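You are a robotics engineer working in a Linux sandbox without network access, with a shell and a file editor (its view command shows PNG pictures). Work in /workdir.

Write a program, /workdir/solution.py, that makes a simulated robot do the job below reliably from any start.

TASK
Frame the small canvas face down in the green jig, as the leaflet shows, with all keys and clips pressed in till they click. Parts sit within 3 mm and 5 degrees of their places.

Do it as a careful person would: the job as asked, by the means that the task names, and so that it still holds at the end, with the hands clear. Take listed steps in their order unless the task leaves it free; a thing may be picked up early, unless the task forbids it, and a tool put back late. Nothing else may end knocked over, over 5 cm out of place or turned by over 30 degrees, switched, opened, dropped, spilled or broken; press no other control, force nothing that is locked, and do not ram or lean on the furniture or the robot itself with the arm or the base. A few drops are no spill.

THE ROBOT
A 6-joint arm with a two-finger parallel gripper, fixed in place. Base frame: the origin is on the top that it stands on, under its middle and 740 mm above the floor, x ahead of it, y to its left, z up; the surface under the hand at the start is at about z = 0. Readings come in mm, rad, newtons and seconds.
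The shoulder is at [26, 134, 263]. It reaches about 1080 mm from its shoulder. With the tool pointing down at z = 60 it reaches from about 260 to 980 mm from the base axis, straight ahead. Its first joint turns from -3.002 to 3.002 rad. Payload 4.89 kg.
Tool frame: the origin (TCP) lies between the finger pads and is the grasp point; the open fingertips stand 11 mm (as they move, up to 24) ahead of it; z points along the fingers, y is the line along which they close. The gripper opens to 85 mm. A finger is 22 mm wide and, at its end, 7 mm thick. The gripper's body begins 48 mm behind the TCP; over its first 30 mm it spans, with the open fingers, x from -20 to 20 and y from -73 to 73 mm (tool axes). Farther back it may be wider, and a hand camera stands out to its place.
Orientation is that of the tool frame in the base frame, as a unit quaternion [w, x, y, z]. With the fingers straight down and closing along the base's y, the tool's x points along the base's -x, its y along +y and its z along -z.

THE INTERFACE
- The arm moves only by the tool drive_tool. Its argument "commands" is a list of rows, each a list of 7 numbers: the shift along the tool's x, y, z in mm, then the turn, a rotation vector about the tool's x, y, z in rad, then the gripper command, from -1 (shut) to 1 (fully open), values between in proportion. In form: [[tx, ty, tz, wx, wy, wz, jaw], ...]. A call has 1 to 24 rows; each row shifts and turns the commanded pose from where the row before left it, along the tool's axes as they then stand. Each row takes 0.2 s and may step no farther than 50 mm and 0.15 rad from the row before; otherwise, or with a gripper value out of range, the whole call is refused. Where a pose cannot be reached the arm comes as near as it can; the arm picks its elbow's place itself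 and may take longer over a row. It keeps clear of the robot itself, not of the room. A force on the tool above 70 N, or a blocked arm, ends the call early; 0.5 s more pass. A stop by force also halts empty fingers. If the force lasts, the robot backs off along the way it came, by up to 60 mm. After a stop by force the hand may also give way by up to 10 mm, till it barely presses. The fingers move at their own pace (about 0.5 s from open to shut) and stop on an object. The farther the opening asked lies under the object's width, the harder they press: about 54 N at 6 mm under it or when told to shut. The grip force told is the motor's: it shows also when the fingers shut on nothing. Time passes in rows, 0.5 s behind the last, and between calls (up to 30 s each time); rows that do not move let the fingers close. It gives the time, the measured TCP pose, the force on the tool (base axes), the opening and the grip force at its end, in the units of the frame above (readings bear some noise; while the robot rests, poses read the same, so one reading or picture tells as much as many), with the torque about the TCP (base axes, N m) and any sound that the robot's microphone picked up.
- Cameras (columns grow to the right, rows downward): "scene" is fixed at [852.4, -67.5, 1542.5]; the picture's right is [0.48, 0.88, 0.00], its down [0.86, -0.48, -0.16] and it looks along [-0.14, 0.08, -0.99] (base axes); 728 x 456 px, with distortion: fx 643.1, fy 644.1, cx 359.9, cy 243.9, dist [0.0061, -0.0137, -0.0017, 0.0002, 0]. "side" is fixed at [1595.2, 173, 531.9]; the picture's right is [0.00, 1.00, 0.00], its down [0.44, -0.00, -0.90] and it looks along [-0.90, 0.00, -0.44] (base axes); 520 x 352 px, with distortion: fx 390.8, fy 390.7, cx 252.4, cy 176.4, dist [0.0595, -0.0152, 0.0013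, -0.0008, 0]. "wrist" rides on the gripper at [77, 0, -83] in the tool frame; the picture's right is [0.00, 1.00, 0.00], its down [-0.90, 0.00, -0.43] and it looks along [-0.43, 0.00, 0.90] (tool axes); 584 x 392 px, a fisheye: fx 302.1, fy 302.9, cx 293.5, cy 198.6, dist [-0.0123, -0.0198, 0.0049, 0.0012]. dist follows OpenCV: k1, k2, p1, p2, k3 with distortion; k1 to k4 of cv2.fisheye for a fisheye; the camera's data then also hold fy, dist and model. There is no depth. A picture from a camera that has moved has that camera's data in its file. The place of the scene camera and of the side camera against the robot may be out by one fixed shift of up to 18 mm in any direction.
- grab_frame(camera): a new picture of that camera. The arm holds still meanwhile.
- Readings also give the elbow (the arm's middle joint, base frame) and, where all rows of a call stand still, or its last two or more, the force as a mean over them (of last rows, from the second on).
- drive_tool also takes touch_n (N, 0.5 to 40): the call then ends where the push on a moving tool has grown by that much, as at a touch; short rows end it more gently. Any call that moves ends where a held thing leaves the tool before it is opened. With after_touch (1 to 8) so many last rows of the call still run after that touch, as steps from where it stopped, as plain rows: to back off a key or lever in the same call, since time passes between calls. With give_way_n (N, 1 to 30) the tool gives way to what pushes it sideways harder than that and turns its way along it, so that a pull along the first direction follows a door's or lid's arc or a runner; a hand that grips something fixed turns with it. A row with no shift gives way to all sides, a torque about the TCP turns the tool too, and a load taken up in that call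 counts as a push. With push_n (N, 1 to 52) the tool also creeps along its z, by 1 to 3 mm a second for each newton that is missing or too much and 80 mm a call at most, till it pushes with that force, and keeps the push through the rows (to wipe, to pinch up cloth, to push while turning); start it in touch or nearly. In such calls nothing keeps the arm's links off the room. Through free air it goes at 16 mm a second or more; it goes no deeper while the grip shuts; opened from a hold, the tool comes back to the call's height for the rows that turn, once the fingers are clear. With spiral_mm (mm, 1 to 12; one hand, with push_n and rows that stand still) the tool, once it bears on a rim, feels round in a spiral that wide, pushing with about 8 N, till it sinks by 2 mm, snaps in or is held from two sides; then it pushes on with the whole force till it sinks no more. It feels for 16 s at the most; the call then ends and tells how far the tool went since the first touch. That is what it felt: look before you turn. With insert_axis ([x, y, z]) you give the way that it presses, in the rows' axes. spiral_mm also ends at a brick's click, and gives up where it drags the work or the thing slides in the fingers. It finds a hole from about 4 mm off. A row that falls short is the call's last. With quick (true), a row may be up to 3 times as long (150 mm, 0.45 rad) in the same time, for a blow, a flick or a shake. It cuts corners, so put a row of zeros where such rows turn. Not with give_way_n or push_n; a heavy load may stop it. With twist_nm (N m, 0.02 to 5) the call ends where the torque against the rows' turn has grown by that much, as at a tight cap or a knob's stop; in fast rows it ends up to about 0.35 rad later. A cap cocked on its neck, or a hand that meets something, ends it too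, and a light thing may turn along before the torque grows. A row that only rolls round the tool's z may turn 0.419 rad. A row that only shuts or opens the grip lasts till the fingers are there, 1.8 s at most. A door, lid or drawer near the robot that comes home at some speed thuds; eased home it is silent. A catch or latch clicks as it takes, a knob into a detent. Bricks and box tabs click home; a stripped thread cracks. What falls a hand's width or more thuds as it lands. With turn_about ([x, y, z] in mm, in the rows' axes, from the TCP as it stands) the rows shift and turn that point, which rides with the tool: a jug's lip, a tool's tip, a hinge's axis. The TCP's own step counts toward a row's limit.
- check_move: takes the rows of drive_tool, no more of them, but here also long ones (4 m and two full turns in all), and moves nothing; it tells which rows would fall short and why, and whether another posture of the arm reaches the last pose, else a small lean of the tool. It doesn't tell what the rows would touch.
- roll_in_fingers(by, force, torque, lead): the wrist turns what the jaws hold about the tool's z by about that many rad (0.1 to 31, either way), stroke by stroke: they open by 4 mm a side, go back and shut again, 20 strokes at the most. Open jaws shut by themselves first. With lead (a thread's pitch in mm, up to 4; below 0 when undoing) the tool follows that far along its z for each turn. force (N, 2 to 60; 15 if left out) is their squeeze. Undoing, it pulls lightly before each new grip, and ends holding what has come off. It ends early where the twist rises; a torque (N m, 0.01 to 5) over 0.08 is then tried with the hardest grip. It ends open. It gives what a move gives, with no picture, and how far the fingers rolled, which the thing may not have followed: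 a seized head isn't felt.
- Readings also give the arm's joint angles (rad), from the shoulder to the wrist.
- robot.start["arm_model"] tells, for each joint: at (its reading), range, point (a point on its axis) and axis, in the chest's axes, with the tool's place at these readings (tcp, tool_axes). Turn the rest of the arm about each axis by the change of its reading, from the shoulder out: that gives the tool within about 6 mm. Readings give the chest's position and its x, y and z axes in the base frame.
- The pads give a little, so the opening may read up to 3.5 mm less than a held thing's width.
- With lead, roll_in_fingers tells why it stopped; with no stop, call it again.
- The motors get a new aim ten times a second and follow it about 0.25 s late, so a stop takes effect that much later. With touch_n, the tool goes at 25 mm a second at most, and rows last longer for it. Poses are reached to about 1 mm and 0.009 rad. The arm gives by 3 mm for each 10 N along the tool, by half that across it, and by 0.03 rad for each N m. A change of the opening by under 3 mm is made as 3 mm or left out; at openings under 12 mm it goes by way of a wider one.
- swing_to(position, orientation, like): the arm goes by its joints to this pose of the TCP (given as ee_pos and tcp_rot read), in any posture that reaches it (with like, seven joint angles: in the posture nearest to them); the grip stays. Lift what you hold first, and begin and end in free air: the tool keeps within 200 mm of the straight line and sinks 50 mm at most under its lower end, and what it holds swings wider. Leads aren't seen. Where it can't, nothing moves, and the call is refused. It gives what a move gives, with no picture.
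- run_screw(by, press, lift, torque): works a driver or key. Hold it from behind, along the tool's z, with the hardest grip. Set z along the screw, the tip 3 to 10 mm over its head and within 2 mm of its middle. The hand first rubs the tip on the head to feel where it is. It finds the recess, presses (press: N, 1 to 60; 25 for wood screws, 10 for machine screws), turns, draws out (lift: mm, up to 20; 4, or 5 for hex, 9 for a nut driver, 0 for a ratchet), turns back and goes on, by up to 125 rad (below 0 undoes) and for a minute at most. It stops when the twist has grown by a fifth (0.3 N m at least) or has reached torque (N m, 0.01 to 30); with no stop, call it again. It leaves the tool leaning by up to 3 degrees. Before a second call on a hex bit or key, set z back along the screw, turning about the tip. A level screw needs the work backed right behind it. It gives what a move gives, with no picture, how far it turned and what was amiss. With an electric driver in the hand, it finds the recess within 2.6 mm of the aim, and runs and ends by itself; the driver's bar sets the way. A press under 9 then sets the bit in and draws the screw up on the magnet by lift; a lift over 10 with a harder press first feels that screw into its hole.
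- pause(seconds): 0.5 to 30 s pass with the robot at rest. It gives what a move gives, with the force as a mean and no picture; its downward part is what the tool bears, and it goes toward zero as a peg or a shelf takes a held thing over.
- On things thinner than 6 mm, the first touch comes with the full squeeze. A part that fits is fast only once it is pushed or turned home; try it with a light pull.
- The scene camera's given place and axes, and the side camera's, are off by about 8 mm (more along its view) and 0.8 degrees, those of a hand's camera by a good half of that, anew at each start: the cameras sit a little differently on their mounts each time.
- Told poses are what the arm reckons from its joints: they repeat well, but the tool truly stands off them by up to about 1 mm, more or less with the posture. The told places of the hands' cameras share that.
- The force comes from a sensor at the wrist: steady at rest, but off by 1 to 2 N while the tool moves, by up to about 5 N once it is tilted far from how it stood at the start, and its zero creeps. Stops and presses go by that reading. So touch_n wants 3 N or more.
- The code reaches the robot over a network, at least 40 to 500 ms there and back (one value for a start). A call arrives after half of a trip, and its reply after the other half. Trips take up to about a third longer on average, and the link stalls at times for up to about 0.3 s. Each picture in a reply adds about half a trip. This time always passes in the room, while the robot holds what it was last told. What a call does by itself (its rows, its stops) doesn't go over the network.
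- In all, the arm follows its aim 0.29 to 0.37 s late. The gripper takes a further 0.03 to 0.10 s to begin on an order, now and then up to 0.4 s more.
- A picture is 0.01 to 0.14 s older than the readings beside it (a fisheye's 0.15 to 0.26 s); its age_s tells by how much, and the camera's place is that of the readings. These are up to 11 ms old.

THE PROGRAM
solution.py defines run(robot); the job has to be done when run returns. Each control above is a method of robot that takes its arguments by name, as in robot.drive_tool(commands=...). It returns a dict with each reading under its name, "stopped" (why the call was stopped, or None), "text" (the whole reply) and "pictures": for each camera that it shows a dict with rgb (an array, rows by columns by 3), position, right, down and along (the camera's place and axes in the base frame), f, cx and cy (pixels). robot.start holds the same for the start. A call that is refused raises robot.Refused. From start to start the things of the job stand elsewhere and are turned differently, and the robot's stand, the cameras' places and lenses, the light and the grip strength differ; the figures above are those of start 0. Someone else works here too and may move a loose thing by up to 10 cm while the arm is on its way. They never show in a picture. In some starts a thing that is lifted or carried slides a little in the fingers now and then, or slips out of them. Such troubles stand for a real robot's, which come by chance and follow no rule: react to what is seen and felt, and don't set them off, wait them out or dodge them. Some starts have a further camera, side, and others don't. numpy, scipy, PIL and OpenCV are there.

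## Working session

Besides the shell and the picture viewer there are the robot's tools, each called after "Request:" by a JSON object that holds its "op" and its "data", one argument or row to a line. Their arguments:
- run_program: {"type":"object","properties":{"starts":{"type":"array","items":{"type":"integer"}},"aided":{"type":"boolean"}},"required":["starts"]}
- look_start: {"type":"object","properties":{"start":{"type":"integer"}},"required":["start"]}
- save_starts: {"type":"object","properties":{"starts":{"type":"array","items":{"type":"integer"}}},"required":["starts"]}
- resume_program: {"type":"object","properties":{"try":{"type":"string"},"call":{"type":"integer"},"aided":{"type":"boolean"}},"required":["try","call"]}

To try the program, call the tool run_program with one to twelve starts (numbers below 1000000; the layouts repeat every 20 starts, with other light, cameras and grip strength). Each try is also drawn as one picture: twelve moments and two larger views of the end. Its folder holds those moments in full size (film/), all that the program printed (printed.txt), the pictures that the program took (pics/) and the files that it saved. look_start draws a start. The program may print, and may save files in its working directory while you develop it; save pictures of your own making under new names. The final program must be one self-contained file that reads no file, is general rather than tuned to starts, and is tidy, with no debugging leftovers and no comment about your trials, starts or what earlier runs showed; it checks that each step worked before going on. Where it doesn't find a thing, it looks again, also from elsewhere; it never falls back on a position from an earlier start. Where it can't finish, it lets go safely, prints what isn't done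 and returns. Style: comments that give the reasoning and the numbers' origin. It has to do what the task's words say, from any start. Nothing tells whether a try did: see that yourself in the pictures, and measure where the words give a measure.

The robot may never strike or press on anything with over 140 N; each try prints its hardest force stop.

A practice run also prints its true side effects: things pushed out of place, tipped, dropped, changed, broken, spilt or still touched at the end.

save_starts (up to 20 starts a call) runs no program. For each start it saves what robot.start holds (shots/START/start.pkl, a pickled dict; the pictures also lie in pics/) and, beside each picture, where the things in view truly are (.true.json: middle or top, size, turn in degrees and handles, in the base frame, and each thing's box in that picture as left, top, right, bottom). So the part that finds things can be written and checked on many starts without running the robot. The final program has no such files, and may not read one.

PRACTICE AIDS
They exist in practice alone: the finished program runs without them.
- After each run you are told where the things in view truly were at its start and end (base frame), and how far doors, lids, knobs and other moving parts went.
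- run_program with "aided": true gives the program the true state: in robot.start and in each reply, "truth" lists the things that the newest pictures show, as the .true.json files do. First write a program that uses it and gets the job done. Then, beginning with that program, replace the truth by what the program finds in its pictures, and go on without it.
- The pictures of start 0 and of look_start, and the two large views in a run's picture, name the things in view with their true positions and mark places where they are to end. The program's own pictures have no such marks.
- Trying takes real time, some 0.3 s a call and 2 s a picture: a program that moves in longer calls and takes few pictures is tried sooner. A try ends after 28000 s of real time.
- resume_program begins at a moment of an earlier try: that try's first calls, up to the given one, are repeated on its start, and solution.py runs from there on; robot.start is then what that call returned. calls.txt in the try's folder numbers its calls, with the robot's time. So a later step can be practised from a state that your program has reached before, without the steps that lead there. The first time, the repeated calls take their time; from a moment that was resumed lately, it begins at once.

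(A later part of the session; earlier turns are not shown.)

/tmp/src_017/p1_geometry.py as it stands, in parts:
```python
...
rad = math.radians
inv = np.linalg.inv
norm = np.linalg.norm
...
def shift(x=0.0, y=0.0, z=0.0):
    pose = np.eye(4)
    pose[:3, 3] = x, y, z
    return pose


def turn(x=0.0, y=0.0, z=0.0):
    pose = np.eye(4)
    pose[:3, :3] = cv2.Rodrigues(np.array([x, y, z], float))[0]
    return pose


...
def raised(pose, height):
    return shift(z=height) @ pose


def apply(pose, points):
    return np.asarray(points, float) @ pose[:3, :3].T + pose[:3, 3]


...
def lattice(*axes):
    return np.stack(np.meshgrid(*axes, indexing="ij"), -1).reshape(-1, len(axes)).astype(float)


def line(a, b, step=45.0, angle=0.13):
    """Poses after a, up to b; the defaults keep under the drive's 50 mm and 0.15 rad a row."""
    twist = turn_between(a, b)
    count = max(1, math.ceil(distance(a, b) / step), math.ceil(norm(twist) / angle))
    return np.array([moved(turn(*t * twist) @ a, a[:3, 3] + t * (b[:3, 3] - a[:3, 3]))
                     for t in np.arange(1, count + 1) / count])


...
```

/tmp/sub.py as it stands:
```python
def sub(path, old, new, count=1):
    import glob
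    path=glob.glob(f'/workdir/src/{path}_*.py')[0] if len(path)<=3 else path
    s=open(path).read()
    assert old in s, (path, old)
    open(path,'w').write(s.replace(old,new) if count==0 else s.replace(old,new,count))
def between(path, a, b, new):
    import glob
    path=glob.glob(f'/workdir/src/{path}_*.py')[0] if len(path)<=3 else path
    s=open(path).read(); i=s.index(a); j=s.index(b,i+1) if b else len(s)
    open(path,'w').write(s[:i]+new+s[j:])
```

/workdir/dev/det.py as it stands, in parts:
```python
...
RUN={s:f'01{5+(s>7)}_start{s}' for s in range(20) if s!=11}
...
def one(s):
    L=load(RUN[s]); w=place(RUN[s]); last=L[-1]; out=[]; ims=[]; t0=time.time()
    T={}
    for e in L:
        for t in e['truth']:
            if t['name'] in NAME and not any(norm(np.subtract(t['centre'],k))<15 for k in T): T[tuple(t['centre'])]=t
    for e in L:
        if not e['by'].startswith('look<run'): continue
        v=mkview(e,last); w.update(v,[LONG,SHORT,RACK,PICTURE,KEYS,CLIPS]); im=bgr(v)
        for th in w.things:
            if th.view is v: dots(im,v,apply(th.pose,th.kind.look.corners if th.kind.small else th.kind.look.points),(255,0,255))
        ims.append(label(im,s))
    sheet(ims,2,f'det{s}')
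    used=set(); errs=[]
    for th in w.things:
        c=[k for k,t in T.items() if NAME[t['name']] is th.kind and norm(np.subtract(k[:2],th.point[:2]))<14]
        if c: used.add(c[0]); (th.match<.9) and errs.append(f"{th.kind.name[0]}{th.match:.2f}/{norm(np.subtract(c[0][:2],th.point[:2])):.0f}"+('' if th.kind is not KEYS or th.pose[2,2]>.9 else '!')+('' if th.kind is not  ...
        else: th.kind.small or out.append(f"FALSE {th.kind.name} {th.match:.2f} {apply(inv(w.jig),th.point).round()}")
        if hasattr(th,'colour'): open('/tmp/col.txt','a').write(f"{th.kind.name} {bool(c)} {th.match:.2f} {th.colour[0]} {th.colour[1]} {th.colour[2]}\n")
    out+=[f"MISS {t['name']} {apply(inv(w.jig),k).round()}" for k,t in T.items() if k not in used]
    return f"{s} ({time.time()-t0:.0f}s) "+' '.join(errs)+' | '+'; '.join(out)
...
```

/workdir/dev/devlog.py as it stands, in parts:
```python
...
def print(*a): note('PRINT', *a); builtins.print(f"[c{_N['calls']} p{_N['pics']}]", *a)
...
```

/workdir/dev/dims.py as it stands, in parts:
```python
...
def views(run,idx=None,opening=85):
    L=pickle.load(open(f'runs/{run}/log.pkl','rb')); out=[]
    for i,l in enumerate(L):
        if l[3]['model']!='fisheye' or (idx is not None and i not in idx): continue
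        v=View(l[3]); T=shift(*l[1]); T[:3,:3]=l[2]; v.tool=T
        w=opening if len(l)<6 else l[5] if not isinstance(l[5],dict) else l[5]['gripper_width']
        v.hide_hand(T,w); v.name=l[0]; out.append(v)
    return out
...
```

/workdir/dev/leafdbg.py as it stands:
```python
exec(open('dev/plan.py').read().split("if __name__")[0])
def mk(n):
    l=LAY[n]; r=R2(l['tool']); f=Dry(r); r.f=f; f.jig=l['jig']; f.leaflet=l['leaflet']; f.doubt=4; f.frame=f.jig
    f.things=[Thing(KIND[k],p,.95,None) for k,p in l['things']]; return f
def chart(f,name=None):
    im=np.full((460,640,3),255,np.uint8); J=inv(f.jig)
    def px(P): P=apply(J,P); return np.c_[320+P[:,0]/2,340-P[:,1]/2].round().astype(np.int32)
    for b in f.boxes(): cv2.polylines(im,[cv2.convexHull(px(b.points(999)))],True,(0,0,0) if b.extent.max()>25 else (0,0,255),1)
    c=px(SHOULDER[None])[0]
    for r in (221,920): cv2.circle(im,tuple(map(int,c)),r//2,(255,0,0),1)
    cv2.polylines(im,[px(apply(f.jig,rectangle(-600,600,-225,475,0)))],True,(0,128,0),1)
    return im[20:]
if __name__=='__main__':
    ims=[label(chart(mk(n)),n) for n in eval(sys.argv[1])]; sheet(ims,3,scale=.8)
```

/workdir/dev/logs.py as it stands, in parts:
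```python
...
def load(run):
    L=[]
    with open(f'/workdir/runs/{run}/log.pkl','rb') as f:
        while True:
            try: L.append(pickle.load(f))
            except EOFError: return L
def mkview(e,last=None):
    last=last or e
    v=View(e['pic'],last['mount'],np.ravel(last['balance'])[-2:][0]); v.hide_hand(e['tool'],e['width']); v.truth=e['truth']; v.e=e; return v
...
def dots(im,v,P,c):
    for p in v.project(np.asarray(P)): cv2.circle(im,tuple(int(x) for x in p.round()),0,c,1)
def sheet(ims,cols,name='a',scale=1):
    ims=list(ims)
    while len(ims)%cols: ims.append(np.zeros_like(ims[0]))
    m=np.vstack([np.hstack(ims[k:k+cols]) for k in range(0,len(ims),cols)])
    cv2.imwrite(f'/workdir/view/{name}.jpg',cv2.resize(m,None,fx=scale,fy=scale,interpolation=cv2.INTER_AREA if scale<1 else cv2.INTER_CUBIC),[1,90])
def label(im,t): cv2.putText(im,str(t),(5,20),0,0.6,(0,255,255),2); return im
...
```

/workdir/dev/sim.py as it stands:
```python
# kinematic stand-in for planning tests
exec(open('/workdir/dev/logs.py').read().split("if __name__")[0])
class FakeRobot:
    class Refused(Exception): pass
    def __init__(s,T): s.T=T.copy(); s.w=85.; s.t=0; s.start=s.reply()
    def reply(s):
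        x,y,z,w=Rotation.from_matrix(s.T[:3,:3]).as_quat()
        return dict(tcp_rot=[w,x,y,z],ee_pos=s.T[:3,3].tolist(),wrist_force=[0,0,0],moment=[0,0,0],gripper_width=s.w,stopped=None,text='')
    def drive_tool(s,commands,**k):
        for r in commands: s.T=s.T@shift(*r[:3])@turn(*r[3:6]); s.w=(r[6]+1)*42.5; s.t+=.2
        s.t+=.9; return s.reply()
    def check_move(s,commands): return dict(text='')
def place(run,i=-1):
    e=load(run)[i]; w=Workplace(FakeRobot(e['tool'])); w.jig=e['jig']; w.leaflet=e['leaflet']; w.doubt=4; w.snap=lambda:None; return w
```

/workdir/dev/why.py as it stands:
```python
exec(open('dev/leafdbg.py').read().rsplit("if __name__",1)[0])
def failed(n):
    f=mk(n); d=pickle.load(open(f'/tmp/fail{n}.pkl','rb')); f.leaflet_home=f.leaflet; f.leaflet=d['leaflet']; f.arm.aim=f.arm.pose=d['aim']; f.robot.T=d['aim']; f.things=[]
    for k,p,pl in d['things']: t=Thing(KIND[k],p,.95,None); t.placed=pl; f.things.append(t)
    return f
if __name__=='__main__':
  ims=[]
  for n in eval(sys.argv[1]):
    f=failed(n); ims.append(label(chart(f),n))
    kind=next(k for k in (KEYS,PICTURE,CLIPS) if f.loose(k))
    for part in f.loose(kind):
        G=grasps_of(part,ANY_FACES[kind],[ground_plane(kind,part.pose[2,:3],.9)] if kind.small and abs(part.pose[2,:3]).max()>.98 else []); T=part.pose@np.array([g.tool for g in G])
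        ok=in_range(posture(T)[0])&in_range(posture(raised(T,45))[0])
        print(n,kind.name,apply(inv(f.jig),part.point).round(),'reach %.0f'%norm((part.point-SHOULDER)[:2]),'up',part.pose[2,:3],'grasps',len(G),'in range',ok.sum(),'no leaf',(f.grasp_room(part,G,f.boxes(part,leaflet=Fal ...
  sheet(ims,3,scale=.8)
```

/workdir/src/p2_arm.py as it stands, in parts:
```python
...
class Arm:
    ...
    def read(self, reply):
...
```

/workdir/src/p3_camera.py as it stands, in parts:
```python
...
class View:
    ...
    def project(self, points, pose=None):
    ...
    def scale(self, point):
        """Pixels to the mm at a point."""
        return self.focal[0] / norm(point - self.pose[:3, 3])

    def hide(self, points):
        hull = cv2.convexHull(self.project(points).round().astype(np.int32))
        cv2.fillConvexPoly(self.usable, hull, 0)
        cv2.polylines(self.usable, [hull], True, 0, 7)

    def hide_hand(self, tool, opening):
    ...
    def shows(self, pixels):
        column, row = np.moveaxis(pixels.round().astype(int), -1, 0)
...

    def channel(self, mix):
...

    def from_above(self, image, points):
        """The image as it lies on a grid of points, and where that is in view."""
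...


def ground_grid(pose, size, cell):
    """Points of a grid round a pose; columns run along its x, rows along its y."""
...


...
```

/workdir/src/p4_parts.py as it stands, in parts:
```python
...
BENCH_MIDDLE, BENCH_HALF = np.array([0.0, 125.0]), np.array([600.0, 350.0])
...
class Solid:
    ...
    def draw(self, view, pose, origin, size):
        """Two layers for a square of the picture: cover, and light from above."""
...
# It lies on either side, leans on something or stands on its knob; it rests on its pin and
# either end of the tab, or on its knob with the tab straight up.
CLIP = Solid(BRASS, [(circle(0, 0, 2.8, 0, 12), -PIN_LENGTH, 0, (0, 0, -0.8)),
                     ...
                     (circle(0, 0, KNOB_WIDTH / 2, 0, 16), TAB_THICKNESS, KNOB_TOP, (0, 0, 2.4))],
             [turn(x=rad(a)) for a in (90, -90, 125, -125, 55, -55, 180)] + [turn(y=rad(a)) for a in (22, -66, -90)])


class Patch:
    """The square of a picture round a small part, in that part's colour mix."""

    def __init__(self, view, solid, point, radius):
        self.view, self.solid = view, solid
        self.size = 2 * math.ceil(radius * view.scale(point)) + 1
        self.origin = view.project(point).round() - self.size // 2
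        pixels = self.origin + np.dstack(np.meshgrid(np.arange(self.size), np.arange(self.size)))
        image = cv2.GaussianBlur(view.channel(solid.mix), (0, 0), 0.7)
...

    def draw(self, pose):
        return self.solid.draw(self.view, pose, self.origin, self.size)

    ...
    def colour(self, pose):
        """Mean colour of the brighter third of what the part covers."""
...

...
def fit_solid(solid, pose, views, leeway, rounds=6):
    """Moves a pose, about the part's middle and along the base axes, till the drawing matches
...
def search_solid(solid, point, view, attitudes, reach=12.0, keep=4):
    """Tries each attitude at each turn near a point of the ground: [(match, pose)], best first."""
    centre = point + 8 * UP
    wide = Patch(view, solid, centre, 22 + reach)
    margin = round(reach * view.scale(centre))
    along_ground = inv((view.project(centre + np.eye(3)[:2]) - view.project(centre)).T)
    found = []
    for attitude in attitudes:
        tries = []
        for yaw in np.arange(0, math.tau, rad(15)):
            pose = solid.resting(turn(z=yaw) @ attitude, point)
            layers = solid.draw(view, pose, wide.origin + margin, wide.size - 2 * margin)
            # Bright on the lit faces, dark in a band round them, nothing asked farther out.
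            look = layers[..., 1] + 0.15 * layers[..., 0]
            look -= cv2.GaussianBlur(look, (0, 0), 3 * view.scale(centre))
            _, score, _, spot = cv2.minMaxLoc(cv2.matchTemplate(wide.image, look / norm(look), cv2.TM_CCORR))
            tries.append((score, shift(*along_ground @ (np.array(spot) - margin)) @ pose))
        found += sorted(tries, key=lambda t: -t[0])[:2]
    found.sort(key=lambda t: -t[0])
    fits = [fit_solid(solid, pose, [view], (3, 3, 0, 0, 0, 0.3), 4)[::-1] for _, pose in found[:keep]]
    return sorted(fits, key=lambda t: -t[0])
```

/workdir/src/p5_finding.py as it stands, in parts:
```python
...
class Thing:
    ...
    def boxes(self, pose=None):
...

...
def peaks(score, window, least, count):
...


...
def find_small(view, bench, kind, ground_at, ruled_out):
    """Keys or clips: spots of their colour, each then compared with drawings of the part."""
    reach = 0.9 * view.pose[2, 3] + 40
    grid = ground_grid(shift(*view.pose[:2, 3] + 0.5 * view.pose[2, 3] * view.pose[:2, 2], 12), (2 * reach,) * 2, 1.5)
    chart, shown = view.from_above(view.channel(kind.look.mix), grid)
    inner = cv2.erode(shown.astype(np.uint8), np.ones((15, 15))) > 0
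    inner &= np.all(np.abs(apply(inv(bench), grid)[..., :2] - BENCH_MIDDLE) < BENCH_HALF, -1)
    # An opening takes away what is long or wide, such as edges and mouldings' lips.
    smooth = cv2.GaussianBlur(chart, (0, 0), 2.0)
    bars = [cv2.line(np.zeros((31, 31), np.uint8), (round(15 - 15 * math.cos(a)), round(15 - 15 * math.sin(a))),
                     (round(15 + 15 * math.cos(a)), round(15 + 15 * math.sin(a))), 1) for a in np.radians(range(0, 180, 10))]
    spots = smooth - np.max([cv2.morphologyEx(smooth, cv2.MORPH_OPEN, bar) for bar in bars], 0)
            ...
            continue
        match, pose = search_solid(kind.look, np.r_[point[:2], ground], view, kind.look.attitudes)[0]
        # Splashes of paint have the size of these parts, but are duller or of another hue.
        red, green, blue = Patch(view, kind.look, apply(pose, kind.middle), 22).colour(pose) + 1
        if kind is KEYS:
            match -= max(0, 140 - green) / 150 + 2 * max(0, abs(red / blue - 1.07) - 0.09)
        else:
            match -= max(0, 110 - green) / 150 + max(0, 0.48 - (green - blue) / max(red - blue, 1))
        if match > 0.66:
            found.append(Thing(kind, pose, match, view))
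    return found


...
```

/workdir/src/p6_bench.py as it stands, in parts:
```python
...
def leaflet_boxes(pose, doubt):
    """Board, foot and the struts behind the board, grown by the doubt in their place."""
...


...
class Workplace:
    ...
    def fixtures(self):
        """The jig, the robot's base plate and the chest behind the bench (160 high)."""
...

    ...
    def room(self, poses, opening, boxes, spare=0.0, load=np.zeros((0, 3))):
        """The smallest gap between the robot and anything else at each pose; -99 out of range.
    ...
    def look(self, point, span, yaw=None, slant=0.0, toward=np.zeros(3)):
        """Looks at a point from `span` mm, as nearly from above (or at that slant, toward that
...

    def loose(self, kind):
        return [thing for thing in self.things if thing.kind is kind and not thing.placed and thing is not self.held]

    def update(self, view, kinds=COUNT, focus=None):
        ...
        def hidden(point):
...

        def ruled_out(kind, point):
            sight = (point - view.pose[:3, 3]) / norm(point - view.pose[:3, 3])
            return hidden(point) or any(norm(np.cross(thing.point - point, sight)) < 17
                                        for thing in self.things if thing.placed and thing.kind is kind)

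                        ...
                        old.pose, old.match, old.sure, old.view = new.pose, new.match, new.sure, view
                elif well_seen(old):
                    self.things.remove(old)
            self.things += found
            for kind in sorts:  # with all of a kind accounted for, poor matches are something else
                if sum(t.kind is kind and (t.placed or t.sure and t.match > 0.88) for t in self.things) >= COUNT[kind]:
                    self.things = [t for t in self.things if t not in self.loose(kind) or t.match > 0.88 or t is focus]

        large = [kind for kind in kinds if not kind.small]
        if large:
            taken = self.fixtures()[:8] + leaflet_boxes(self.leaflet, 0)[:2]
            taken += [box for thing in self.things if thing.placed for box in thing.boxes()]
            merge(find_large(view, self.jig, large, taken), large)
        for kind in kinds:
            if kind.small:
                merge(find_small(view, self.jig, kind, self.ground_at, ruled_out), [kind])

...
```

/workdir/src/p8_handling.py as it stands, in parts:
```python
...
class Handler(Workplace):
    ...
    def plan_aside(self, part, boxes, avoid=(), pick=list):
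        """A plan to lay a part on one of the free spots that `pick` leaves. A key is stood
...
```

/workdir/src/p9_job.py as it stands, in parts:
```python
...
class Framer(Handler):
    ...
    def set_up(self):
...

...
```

```bash
cd /workdir; export OMP_NUM_THREADS=1 OPENBLAS_NUM_THREADS=1; cat dev/lay.py | cut -c1-240; cat > /tmp/d6.py <<'E'
exec(open('dev/why.py').read().rsplit("if __name__",1)[0])
ims=[]
for run,near in (('015_start7',(344,178)),('016_start9',(-29,173)),('016_start12',(177,75)),('016_start18',(170,290))):
    L=load(run); last=L[-1]; J=inv(last['jig']); c=[]
    for e in L:
        for t in e['truth']:
            if t['name'] in('canvas clip','dovetail key') and norm(apply(J,t['centre'])[:2]-near)<35:
                v=mkview(e,last); P=np.array(t['centre'])
                if v.shows(v.project(P)): c.append((v.scale(P),v,P,t))
    c.sort(key=lambda x:-x[0]); print(run,apply(J,c[0][2]).round(),c[0][3]['yaw'],c[0][3]['tilt'])
    for s,v,P,t in c[:2]:
        h=int(70*s); im=cv2.resize(cv2.getRectSubPix(bgr(v),(2*h,2*h),tuple(map(float,v.project(P)))),(330,330),interpolation=cv2.INTER_CUBIC); ims.append(label(im,run))
sheet(ims,4)
E
python3 /tmp/d6.py
```

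```text
import sys; sys.path.insert(0,'dev')
from undist import *; from kin0 import *
import os
np.set_printoptions(precision=1,suppress=True,linewidth=170)
ims=[]; J={}
for s in range(20):
    if s==11: continue
    d=pickle.load(open(f'shots/{s}/start.pkl','rb')); pic=d['pictures']['scene']
    im=plane(pic,[500,250,12],[1,0,0],[0,1,0],1500,1500,2).astype(np.float32); im=cv2.GaussianBlur(im,(0,0),1.5)
    l=np.log(im+8); q=l[...,1]-l[...,0]; q=cv2.GaussianBlur(q,(0,0),2); val=im.sum(-1)>20; top=cv2.erode(q*val-~val,np.ones((40,40))).max(); g=(q>top-.12)&val&(im[...,1]>im[...,2])
    g=cv2.morphologyEx(g.astype(np.uint8),cv2.MORPH_OPEN,np.ones((7,7))); n,lab,st,ce=cv2.connectedComponentsWithStats(g); k=1+st[1:,4].argmax()
    r=cv2.minAreaRect(np.argwhere(lab==k)[:,::-1].astype(np.float32)); c=np.array(r[0])*2+[-249,-499]; a=np.radians(r[2]+(90 if r[1][0]<r[1][1] else 0))
    a=np.radians(90 if s in(6,7,9,12,14,16) else 45)
    T=things(s); lf=[t for t in T if t['name']=='leaflet']
    am=d['arm_model']
    print(s,c,np.array(r[1])*2,np.degrees(a).round(1),[(t['centre'][:2],t['yaw']) for t in lf])
    J[s]=(c,a)
    u=np.array([np.cos(a),np.sin(a),0]); v=np.array([-u[1],u[0],0]); o=np.r_[c,0]+v*150
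    im=plane(pic,o,u,-v,1300,850,2.5)[:,:,::-1].copy()
    px=lambda P:(int((np.r_[P[:2],0]-o)@u/2.5+260),int(170-(np.r_[P[:2],0]-o)@v/2.5))
    for t in T:
        if 'key' in t['name']: cv2.circle(im,px(t['centre']),6,(255,255,0),1)
        if t['name']=='canvas clip': cv2.circle(im,px(t['centre']),7,(0,255,255),1)
        if t['name']=='leaflet':
            b=np.radians(t['yaw']); e=np.array([np.cos(b),np.sin(b)]); f=np.array([-e[1],e[0]])
            cv2.polylines(im,[np.array([px(t['centre'][:2]+e*i*210+f*j*96.5) for i,j in((1,1),(1,-1),(-1,-1),(-1,1))])],True,(255,0,255),1)
            cv2.line(im,px(t['centre'][:2]+e*210+f*40),px(t['centre'][:2]-e*210+f*40),(0,0,255),1)
    cv2.circle(im,px([60,0]),87,(0,0,255),1); cv2.circle(im,px([60,0]),368,(0,255,0),1)
    cv2.putText(im,str(s),(5,330),0,1,(0,255,255),2); ims.append(im)
pickle.dump(J,open('dev/jigs.pkl','wb'))
ims.append(ims[0]*0)
cv2.imwrite('view/a.jpg',np.vstack([np.hstack(ims[i:i+3]) for i in range(0,9,3)]))
cv2.imwrite('view/b.jpg',np.vstack([np.hstack((ims+ims[-1:])[i:i+3]) for i in range(9,21,3)]))
015_start7 [344. 172.  17.] 74.0 5
016_start9 [-39. 170.   7.] 30.0 90
016_start12 [187.  78.   9.] 70.0 123
016_start18 [185. 283.   8.] -176.0 0
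```

View /workdir/view/a.jpg

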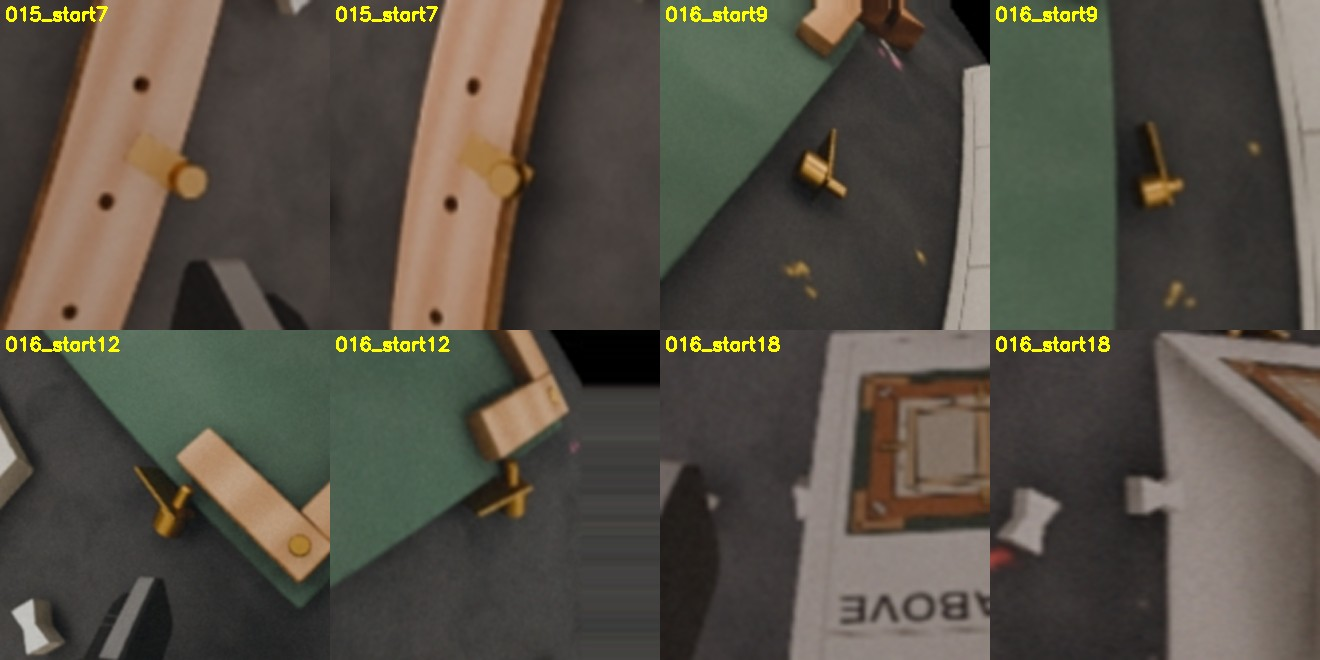

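```bash
cd /workdir; export OMP_NUM_THREADS=1 OPENBLAS_NUM_THREADS=1; cat > /tmp/d5.py <<'E'
exec(open('dev/why.py').read().rsplit("if __name__",1)[0])
f=mk(18); f.set_up(); J=inv(f.jig)
part=min(f.things,key=lambda t:norm(apply(J,t.point)[:2]-(185,283)))
print([(t.kind.name,apply(J,t.point).round()) for t in f.things if t.kind.small])
p=f.plan_aside(part,f.boxes(part)); T=part.pose@p.grasp.tool; print(p.grasp[1:],(J@T)[:3])
for h in (0,15,30,45,60,80,120): print(h,[f.room([raised(T,h)],p.grasp.opening,f.boxes(part),s)[0].round(1) for s in (0,5)],f.room([raised(T,45)@shift(z=-h)],p.grasp.opening,f.boxes(part),5).round(1))
E
python3 /tmp/d5.py 2>&1 | grep -v "^    "
```

```text
[('key', array([ 98., 161.,   8.])), ('clip', array([557.,  73.,   7.])), ('key', array([244., 296.,   8.])), ('clip', array([130., 204.,   7.])), ('key', array([232., 114.,   8.])), ('clip', array([549.,   5.,   7.])), ('key', array([174., 282.,   8.])), ('clip', array([481., 276.,   7.]))]
(32, 0, np.float64(0.20974253395547007)) [[  0.61   0.5   -0.61 187.92]
 [  0.35  -0.87  -0.35 289.85]
 [ -0.71   0.    -0.71  25.68]]
0 [np.float64(2.8), np.float64(-3.4)] [3.6]
15 [np.float64(16.9), np.float64(8.8)] [12.2]
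30 [np.float64(12.5), np.float64(7.5)] [21.3]
45 [np.float64(8.6), np.float64(3.6)] [25.8]
60 [np.float64(7.5), np.float64(2.5)] [25.6]
80 [np.float64(7.7), np.float64(2.7)] [25.1]
120 [np.float64(-4.4), np.float64(-9.4)] [23.]
```

```bash
cd /workdir; export OMP_NUM_THREADS=1 OPENBLAS_NUM_THREADS=1; sed -i 's/\^//' /dev/null; python3 - <<'E'
exec(open('/tmp/sub.py').read())
s=open('/workdir/dev/det.py').read()
s=s.replace("else: th.kind.small or out.append(","else: th.match>.75 and out.append(")
open('/workdir/dev/det.py','w').write(s)
E
time python3 dev/det.py | cut -c1-330
```

```text
0 (9s)  | MISS long frame moulding [-242.   50.   12.]; MISS short frame moulding [-384.   39.   12.]; MISS long frame moulding [-322.  -24.   12.]; MISS short frame moulding [-494.  -26.   12.]
1 (10s) s0.87/2 l0.83/2 | MISS short frame moulding [-483.  -30.   12.]
2 (10s)  | MISS short frame moulding [-402.    8.   12.]; MISS long frame moulding [-315.   48.   12.]; MISS short frame moulding [-499.  -60.   12.]
3 (7s) c0.90/1 | MISS long frame moulding [-222.   -5.   12.]; MISS short frame moulding [-400.  -55.   12.]; MISS long frame moulding [-319.   19.   12.]; MISS short frame moulding [-509.  -41.   12.]
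4 (9s)  | MISS long frame moulding [-219.   64.   12.]; MISS short frame moulding [-393.   33.   12.]; MISS long frame moulding [-307.   43.   12.]; MISS short frame moulding [-508.  -58.   12.]
5 (11s) s0.87/1 l0.85/1 | MISS short frame moulding [-509.   31.   12.]
6 (9s) c0.89/1 s0.87/1 l0.85/1 | 
7 (10s) c0.76/5! s0.87/0 l0.85/1 | MISS short frame moulding [-504.  -34.   12.]
8 (8s) l0.86/0 | 
9 (11s) l0.83/1 | MISS short frame moulding [-457.  -47.   12.]
10 (9s) l0.85/1 | MISS long frame moulding [-70. 203.  12.]; MISS short frame moulding [-478.  -35.   12.]
12 (7s) l0.86/1 | MISS canvas clip [187.  78.   9.]
13 (9s) l0.85/1 s0.81/1 | MISS short frame moulding [-492.  -30.   12.]
14 (9s)  | MISS short frame moulding [-477.  -60.   12.]
15 (8s) c0.87/1 l0.77/1 | 
16 (7s) c0.84/11! s0.87/0 l0.85/1 | MISS short frame moulding [-511.  -25.   12.]
17 (11s) c0.88/2 l0.88/1 | 
18 (9s) l0.82/1 | MISS dovetail key [174. 282.   8.]
19 (9s) l0.83/2 | MISS short frame moulding [-510.  -51.   12.]sed: couldn't edit /dev/null: not a regular file

real	1m27.900s
user	2m44.271s
sys	0m2.193s
```

```bash
cd /workdir; export OMP_NUM_THREADS=1 OPENBLAS_NUM_THREADS=1; cat > /tmp/e3.py <<'E'
exec(open('/tmp/sub.py').read())
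between('p4','''class Patch:''','''    def draw(self, pose):''','''BARS = [cv2.line(np.zeros((31, 31), np.uint8), (round(15 - 15 * math.cos(a)), round(15 - 15 * math.sin(a))),
                 (round(15 + 15 * math.cos(a)), round(15 + 15 * math.sin(a))), 1) for a in np.radians(range(0, 180, 10))]
BAR_CELL = 1.5  # mm a pixel, which makes the bars longer than any small part


def backdrop(image):
    """What is long or wide in an image: bench, plate, mouldings and their edges."""
    return np.max([cv2.morphologyEx(image, cv2.MORPH_OPEN, bar) for bar in BARS], 0)


class Patch:
    """The square of a picture round a small part, in that part's colour mix, less the backdrop.
    What is darker than the backdrop says nothing: shadows, or white for a brass part."""

    def __init__(self, view, solid, point, radius):
        self.view, self.solid = view, solid
        self.size = 2 * math.ceil(radius * view.scale(point)) + 1
        self.origin = view.project(point).round() - self.size // 2
        margin = math.ceil(30 * view.scale(point))
        steps = np.arange(-margin, self.size + margin)
        pixels = self.origin + np.dstack(np.meshgrid(steps, steps))
        image = cv2.remap(cv2.GaussianBlur(view.channel(solid.mix), (0, 0), 0.7), pixels.astype(np.float32), None, cv2.INTER_NEAREST)
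        usable = view.shows(pixels)
        image[~usable] = np.percentile(image[usable], 30) if usable.any() else 0.0
        cells = round(len(steps) / view.scale(point) / BAR_CELL)
        behind = backdrop(cv2.resize(image, (cells, cells), interpolation=cv2.INTER_AREA))
        inner = np.s_[margin:-margin, margin:-margin]
        self.image, self.usable = np.maximum(image - cv2.resize(behind, image.shape), 0)[inner], usable[inner]

''')
sub('p4','''+ [turn(y=rad(a)) for a in (22, -66, -90)])''','''+ [turn(y=rad(a)) for a in (22, 0, -66, -90)])''')
sub('p4','''# either end of the tab, or on its knob with the tab straight up.''','''# either end of the tab, hangs on an edge, or rests on its knob with the tab straight up.''')
open('/workdir/src/p4_parts.py','a').write('''def fit_freely(solid, pose, views):
    """For a small part that may lean or hang on something: each attitude that suits the first
    view is slid along the line of sight till it suits the second, then set free altogether."""
    centre, fits = apply(pose, solid.middle), []
    ground = np.r_[centre[:2], apply(pose, solid.corners)[:, 2].min()]
    for _, guess in search_solid(solid, ground, views[0], solid.attitudes, keep=7):
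        sight = apply(guess, solid.middle) - views[0].pose[:3, 3]
        patch = Patch(views[1], solid, apply(guess, solid.middle), 44)
        slid = [shift(*sight * height / sight[2]) @ guess for height in np.arange(-20, 21, 1.5)]
        guess = max(slid, key=lambda pose: np.sum(patch.image * patch.draw(pose).sum(-1)))
        fits.append(fit_solid(solid, guess, views, (3, 3, 3, 0.25, 0.25, 0.25), 10))
    return max(fits, key=lambda fit: fit[1])


''')
between('p5','''    grid = ground_grid(shift(*view.pose[:2, 3] + 0.5''','''    found = []
    for cell in peaks(np.float32(spots''','''    grid = ground_grid(shift(*view.pose[:2, 3] + 0.5 * view.pose[2, 3] * view.pose[:2, 2], 12), (2 * reach,) * 2, BAR_CELL)
    chart, shown = view.from_above(view.channel(kind.look.mix), grid)
    inner = shown & np.all(np.abs(apply(inv(bench), grid)[..., :2] - BENCH_MIDDLE) < BENCH_HALF, -1)
    if not inner.any():
        return []
    chart[~shown] = np.percentile(chart[inner], 30)
    smooth = cv2.GaussianBlur(chart, (0, 0), 2.0)
    spots = smooth - backdrop(smooth)
''')
sub('p5','''        if match > 0.66:''','''        if match > 0.66 and view.shows(view.project(apply(pose, kind.look.corners))).mean() > 0.55:''')
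sub('p3','''    def hide(self, points):
        hull = cv2.convexHull(self.project(points).round().astype(np.int32))
        cv2.fillConvexPoly(self.usable, hull, 0)
        cv2.polylines(self.usable, [hull], True, 0, 7)
''','''    def hide(self, points, margin=3):
        hull = cv2.convexHull(self.project(points).round().astype(np.int32))
        cv2.fillConvexPoly(self.usable, hull, 0)
        cv2.polylines(self.usable, [hull], True, 0, 2 * margin + 1)

    def hide_sheet(self, box):
        """Piece by piece, as the lens bends a long edge."""
        count = np.ceil(box.half / 35).astype(int)
        for piece in lattice(*map(range, count)):
            corners = (2 * (piece + lattice([0, 1], [0, 1], [0, 1])) / count - 1) * box.half
            self.hide(apply(box.pose, corners), 1)
''')
sub('p6','''            return hidden(point) or any(norm(np.cross(thing.point - point, sight)) < 17
                                        for thing in self.things if thing.placed and thing.kind is kind)''','''            return any(norm(np.cross(thing.point - point, sight)) < 17
                       for thing in self.things if thing.placed and thing.kind is kind)''')
sub('p6','''        large = [kind for kind in kinds if not kind.small]
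''','''        self.screen(view)
        large = [kind for kind in kinds if not kind.small]
''')
sub('p6','''taken = self.fixtures()[:8] + leaflet_boxes(self.leaflet, 0)[:2]
            taken += [box''','''taken = self.fixtures()[:8] + [box''')
sub('p6','''    def loose(self, kind):''','''    def screen(self, view):
        """Takes the leaflet out of a picture: it is as white as a key, and has clips printed on it."""
        for box in leaflet_boxes(self.leaflet, 1.5)[:2]:
            view.hide_sheet(box)
        return view

    def loose(self, kind):''')
E
python3 /tmp/e3.py; tail -c 300 src/p4_parts.py; time python3 dev/det.py | sed -E 's/MISS (long|short) frame moulding \[[^]]*\];? ?//g' | cut -c1-330
```

```text
t(*sight * height / sight[2]) @ guess for height in np.arange(-20, 21, 1.5)]
        guess = max(slid, key=lambda pose: np.sum(patch.image * patch.draw(pose).sum(-1)))
        fits.append(fit_solid(solid, guess, views, (3, 3, 3, 0.25, 0.25, 0.25), 10))
    return max(fits, key=lambda fit: fit[1])


0 (9s)  | 
1 (7s) s0.87/2 l0.83/2 | 
2 (7s)  | 
3 (9s)  | MISS canvas clip [173. 324.   7.]
4 (9s)  | 
5 (9s) s0.87/1 l0.85/1 | FALSE clip 0.96 [173.  79.  23.]; 
6 (11s) c0.88/1 s0.87/1 l0.85/1 | 
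7 (13s) s0.87/0 l0.85/1 | 
8 (11s) l0.86/0 | 
9 (8s) l0.83/1 | 
10 (8s) l0.85/1 | 
12 (7s) l0.86/1 | MISS canvas clip [187.  78.   9.]
13 (7s) l0.85/1 s0.81/1 | FALSE clip 0.92 [165.  83.  11.]; 
14 (8s)  | FALSE clip 0.90 [159.  74.   7.]; 
15 (9s) c0.87/1 l0.77/1 | 
16 (9s) c0.83/11! s0.87/0 l0.85/1 | FALSE clip 0.95 [164.  75.  19.]; 
17 (12s) c0.88/2 l0.88/1 | 
18 (6s) l0.82/1 | FALSE key 0.80 [194. 284.  10.]; FALSE key 0.93 [-229.  192.    7.]; MISS dovetail key [174. 282.   8.]
19 (8s) l0.83/2 | 
real	1m25.968s
user	2m44.642s
sys	0m1.283s
```

```bash
cd /workdir; export OMP_NUM_THREADS=1 OPENBLAS_NUM_THREADS=1; cat > /tmp/d7.py <<'E'
exec(open('dev/det.py').read().rsplit("if __name__",1)[0])
rows=[]
for s,kind,near in eval(sys.argv[1]):
    L=load(RUN[s]); w=place(RUN[s]); last=L[-1]; P=apply(w.jig,(*near,8)); c=[]
    for e in L:
        if not e['by'].startswith('look<run'): continue
        v=mkview(e,last)
        if v.shows(v.project(P)): c.append((norm((v.pose[:3,3]-P)[:2]),v))
    c.sort(key=lambda x:x[0])
    for d,v in c[:2]:
        raw=bgr(v); w.screen(v); pa=Patch(v,kind.look,P,45)
        m,pose=search_solid(kind.look,P*[1,1,0],v,kind.look.attitudes)[0]; col=Patch(v,kind.look,apply(pose,kind.middle),22).colour(pose)
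        F=[(round(t.match,2),apply(inv(w.jig),t.point).round().tolist()) for t in find_small(v,w.jig,kind,w.ground_at,lambda *a:False) if norm(t.point-P)<30]
        print(s,round(d),round(m,2),apply(inv(w.jig),apply(pose,kind.middle)).round(),col.round(),F)
        dots(raw,v,apply(pose,kind.look.corners),(255,0,255))
        a=cv2.getRectSubPix(raw,(pa.size,)*2,tuple(map(float,pa.origin+pa.size//2))); b=np.dstack([(pa.image*3).clip(0,255).astype(np.uint8)]*3); b[~pa.usable]=(90,0,0)
        rows+=[label(cv2.resize(x,(190,190),interpolation=cv2.INTER_CUBIC),s) for x in (a,b)]
sheet(rows,8)
E
python3 /tmp/d7.py "[(3,CLIPS,(173,324)),(12,CLIPS,(187,78)),(18,KEYS,(180,282)),(18,KEYS,(-229,192)),(5,CLIPS,(173,79)),(13,CLIPS,(165,83)),(16,CLIPS,(164,75)),(7,CLIPS,(344,172))]"
```

```text
3 173 0.88 [169. 324.  12.] [149. 122.  85.] []
3 213 0.67 [172. 325.   7.] [82. 62. 36.] []
12 108 0.77 [188.  76.   7.] [120.  86.  33.] []
18 137 0.12 [187. 286.   8.] [149. 139. 134.] []
18 204 0.79 [194. 284.  10.] [148. 138. 133.] [(np.float64(0.8), [194.0, 284.0, 10.0])]
18 102 0.97 [-229.  192.    7.] [145. 133. 128.] [(np.float64(0.93), [-229.0, 192.0, 7.0])]
18 354 0.61 [-209.  182.    8.] [128. 102.  88.] []
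5 91 0.74 [168.  88.  17.] [178. 148. 121.] []
5 246 0.96 [164.  82.  11.] [187. 155. 123.] [(np.float64(0.96), [173.0, 79.0, 23.0])]
13 92 0.69 [162.  87.  16.] [180. 145. 119.] []
13 244 0.96 [165.  83.  11.] [174. 134. 103.] [(np.float64(0.92), [165.0, 83.0, 11.0])]
16 94 0.63 [163.  87.   8.] [203. 162. 127.] []
16 248 0.94 [154.  81.   7.] [166. 126.  89.] [(np.float64(0.95), [164.0, 75.0, 19.0])]
7 129 0.91 [343. 168.   8.] [162. 124.  80.] [(np.float64(0.91), [343.0, 168.0, 8.0])]
7 184 0.91 [343. 176.  11.] [170. 127.  75.] [(np.float64(0.91), [343.0, 175.0, 11.0])]
```

View /workdir/view/a.jpg

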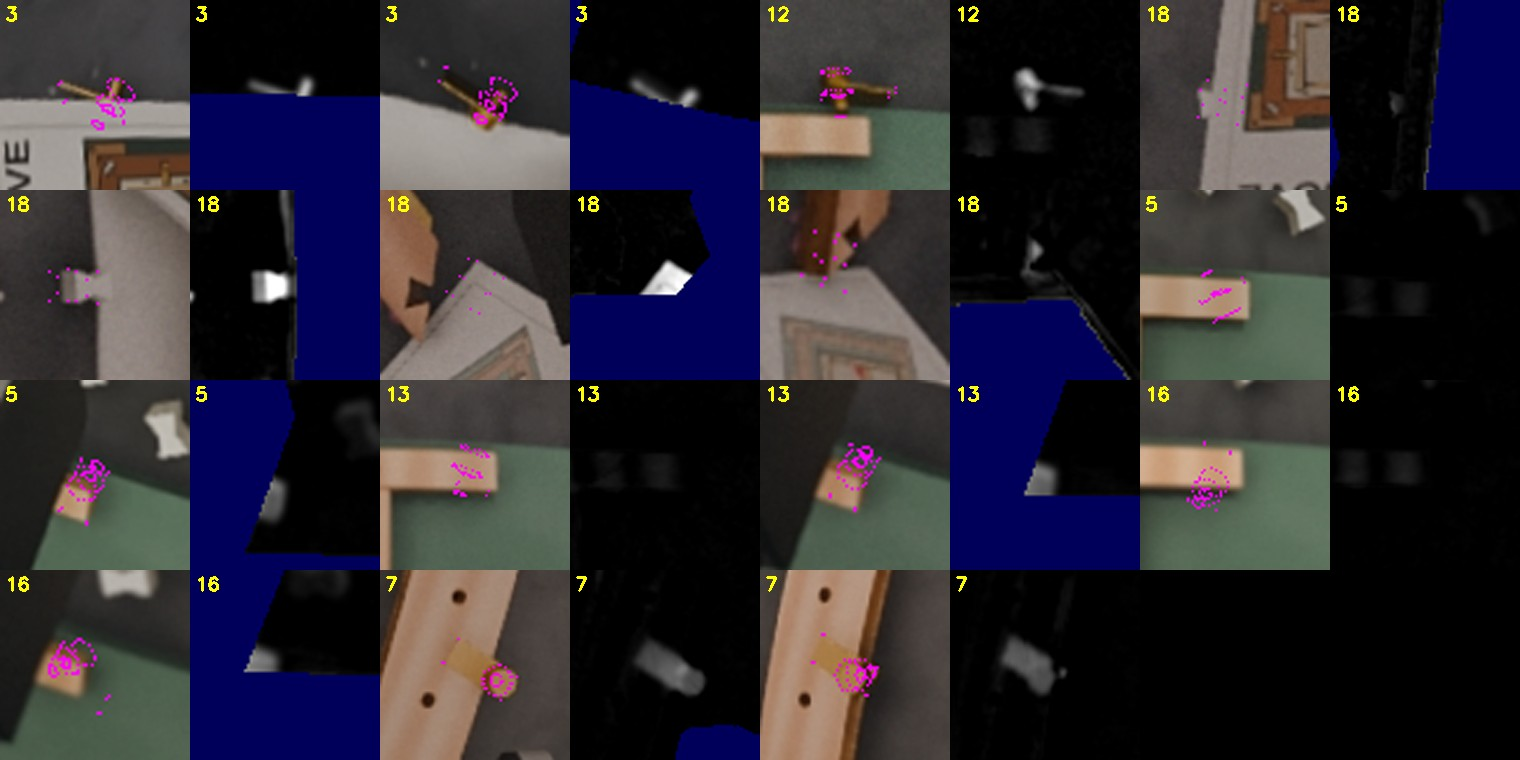

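```bash
cd /workdir; ls; wc -l src/*; cat dev/build.sh; ls runs | tail -5
```

```text
__pycache__
dev
pics
runs
shots
solution.py
src
start0
view
   104 src/p1_geometry.py
   222 src/p2_arm.py
   169 src/p3_camera.py
   240 src/p4_parts.py
   228 src/p5_finding.py
   318 src/p6_bench.py
   108 src/p7_grasps.py
   386 src/p8_handling.py
   386 src/p9_job.py
  2161 total
#!/bin/bash
cd /workdir; if [ "$1" = final ]; then cat src/p*.py > solution.py; else cat src/p*.py dev/devlog.py $1 > solution.py; fi; python3 -m py_compile solution.py && echo built
016_start8
016_start9
017_start10
017_start19
018_start1
```

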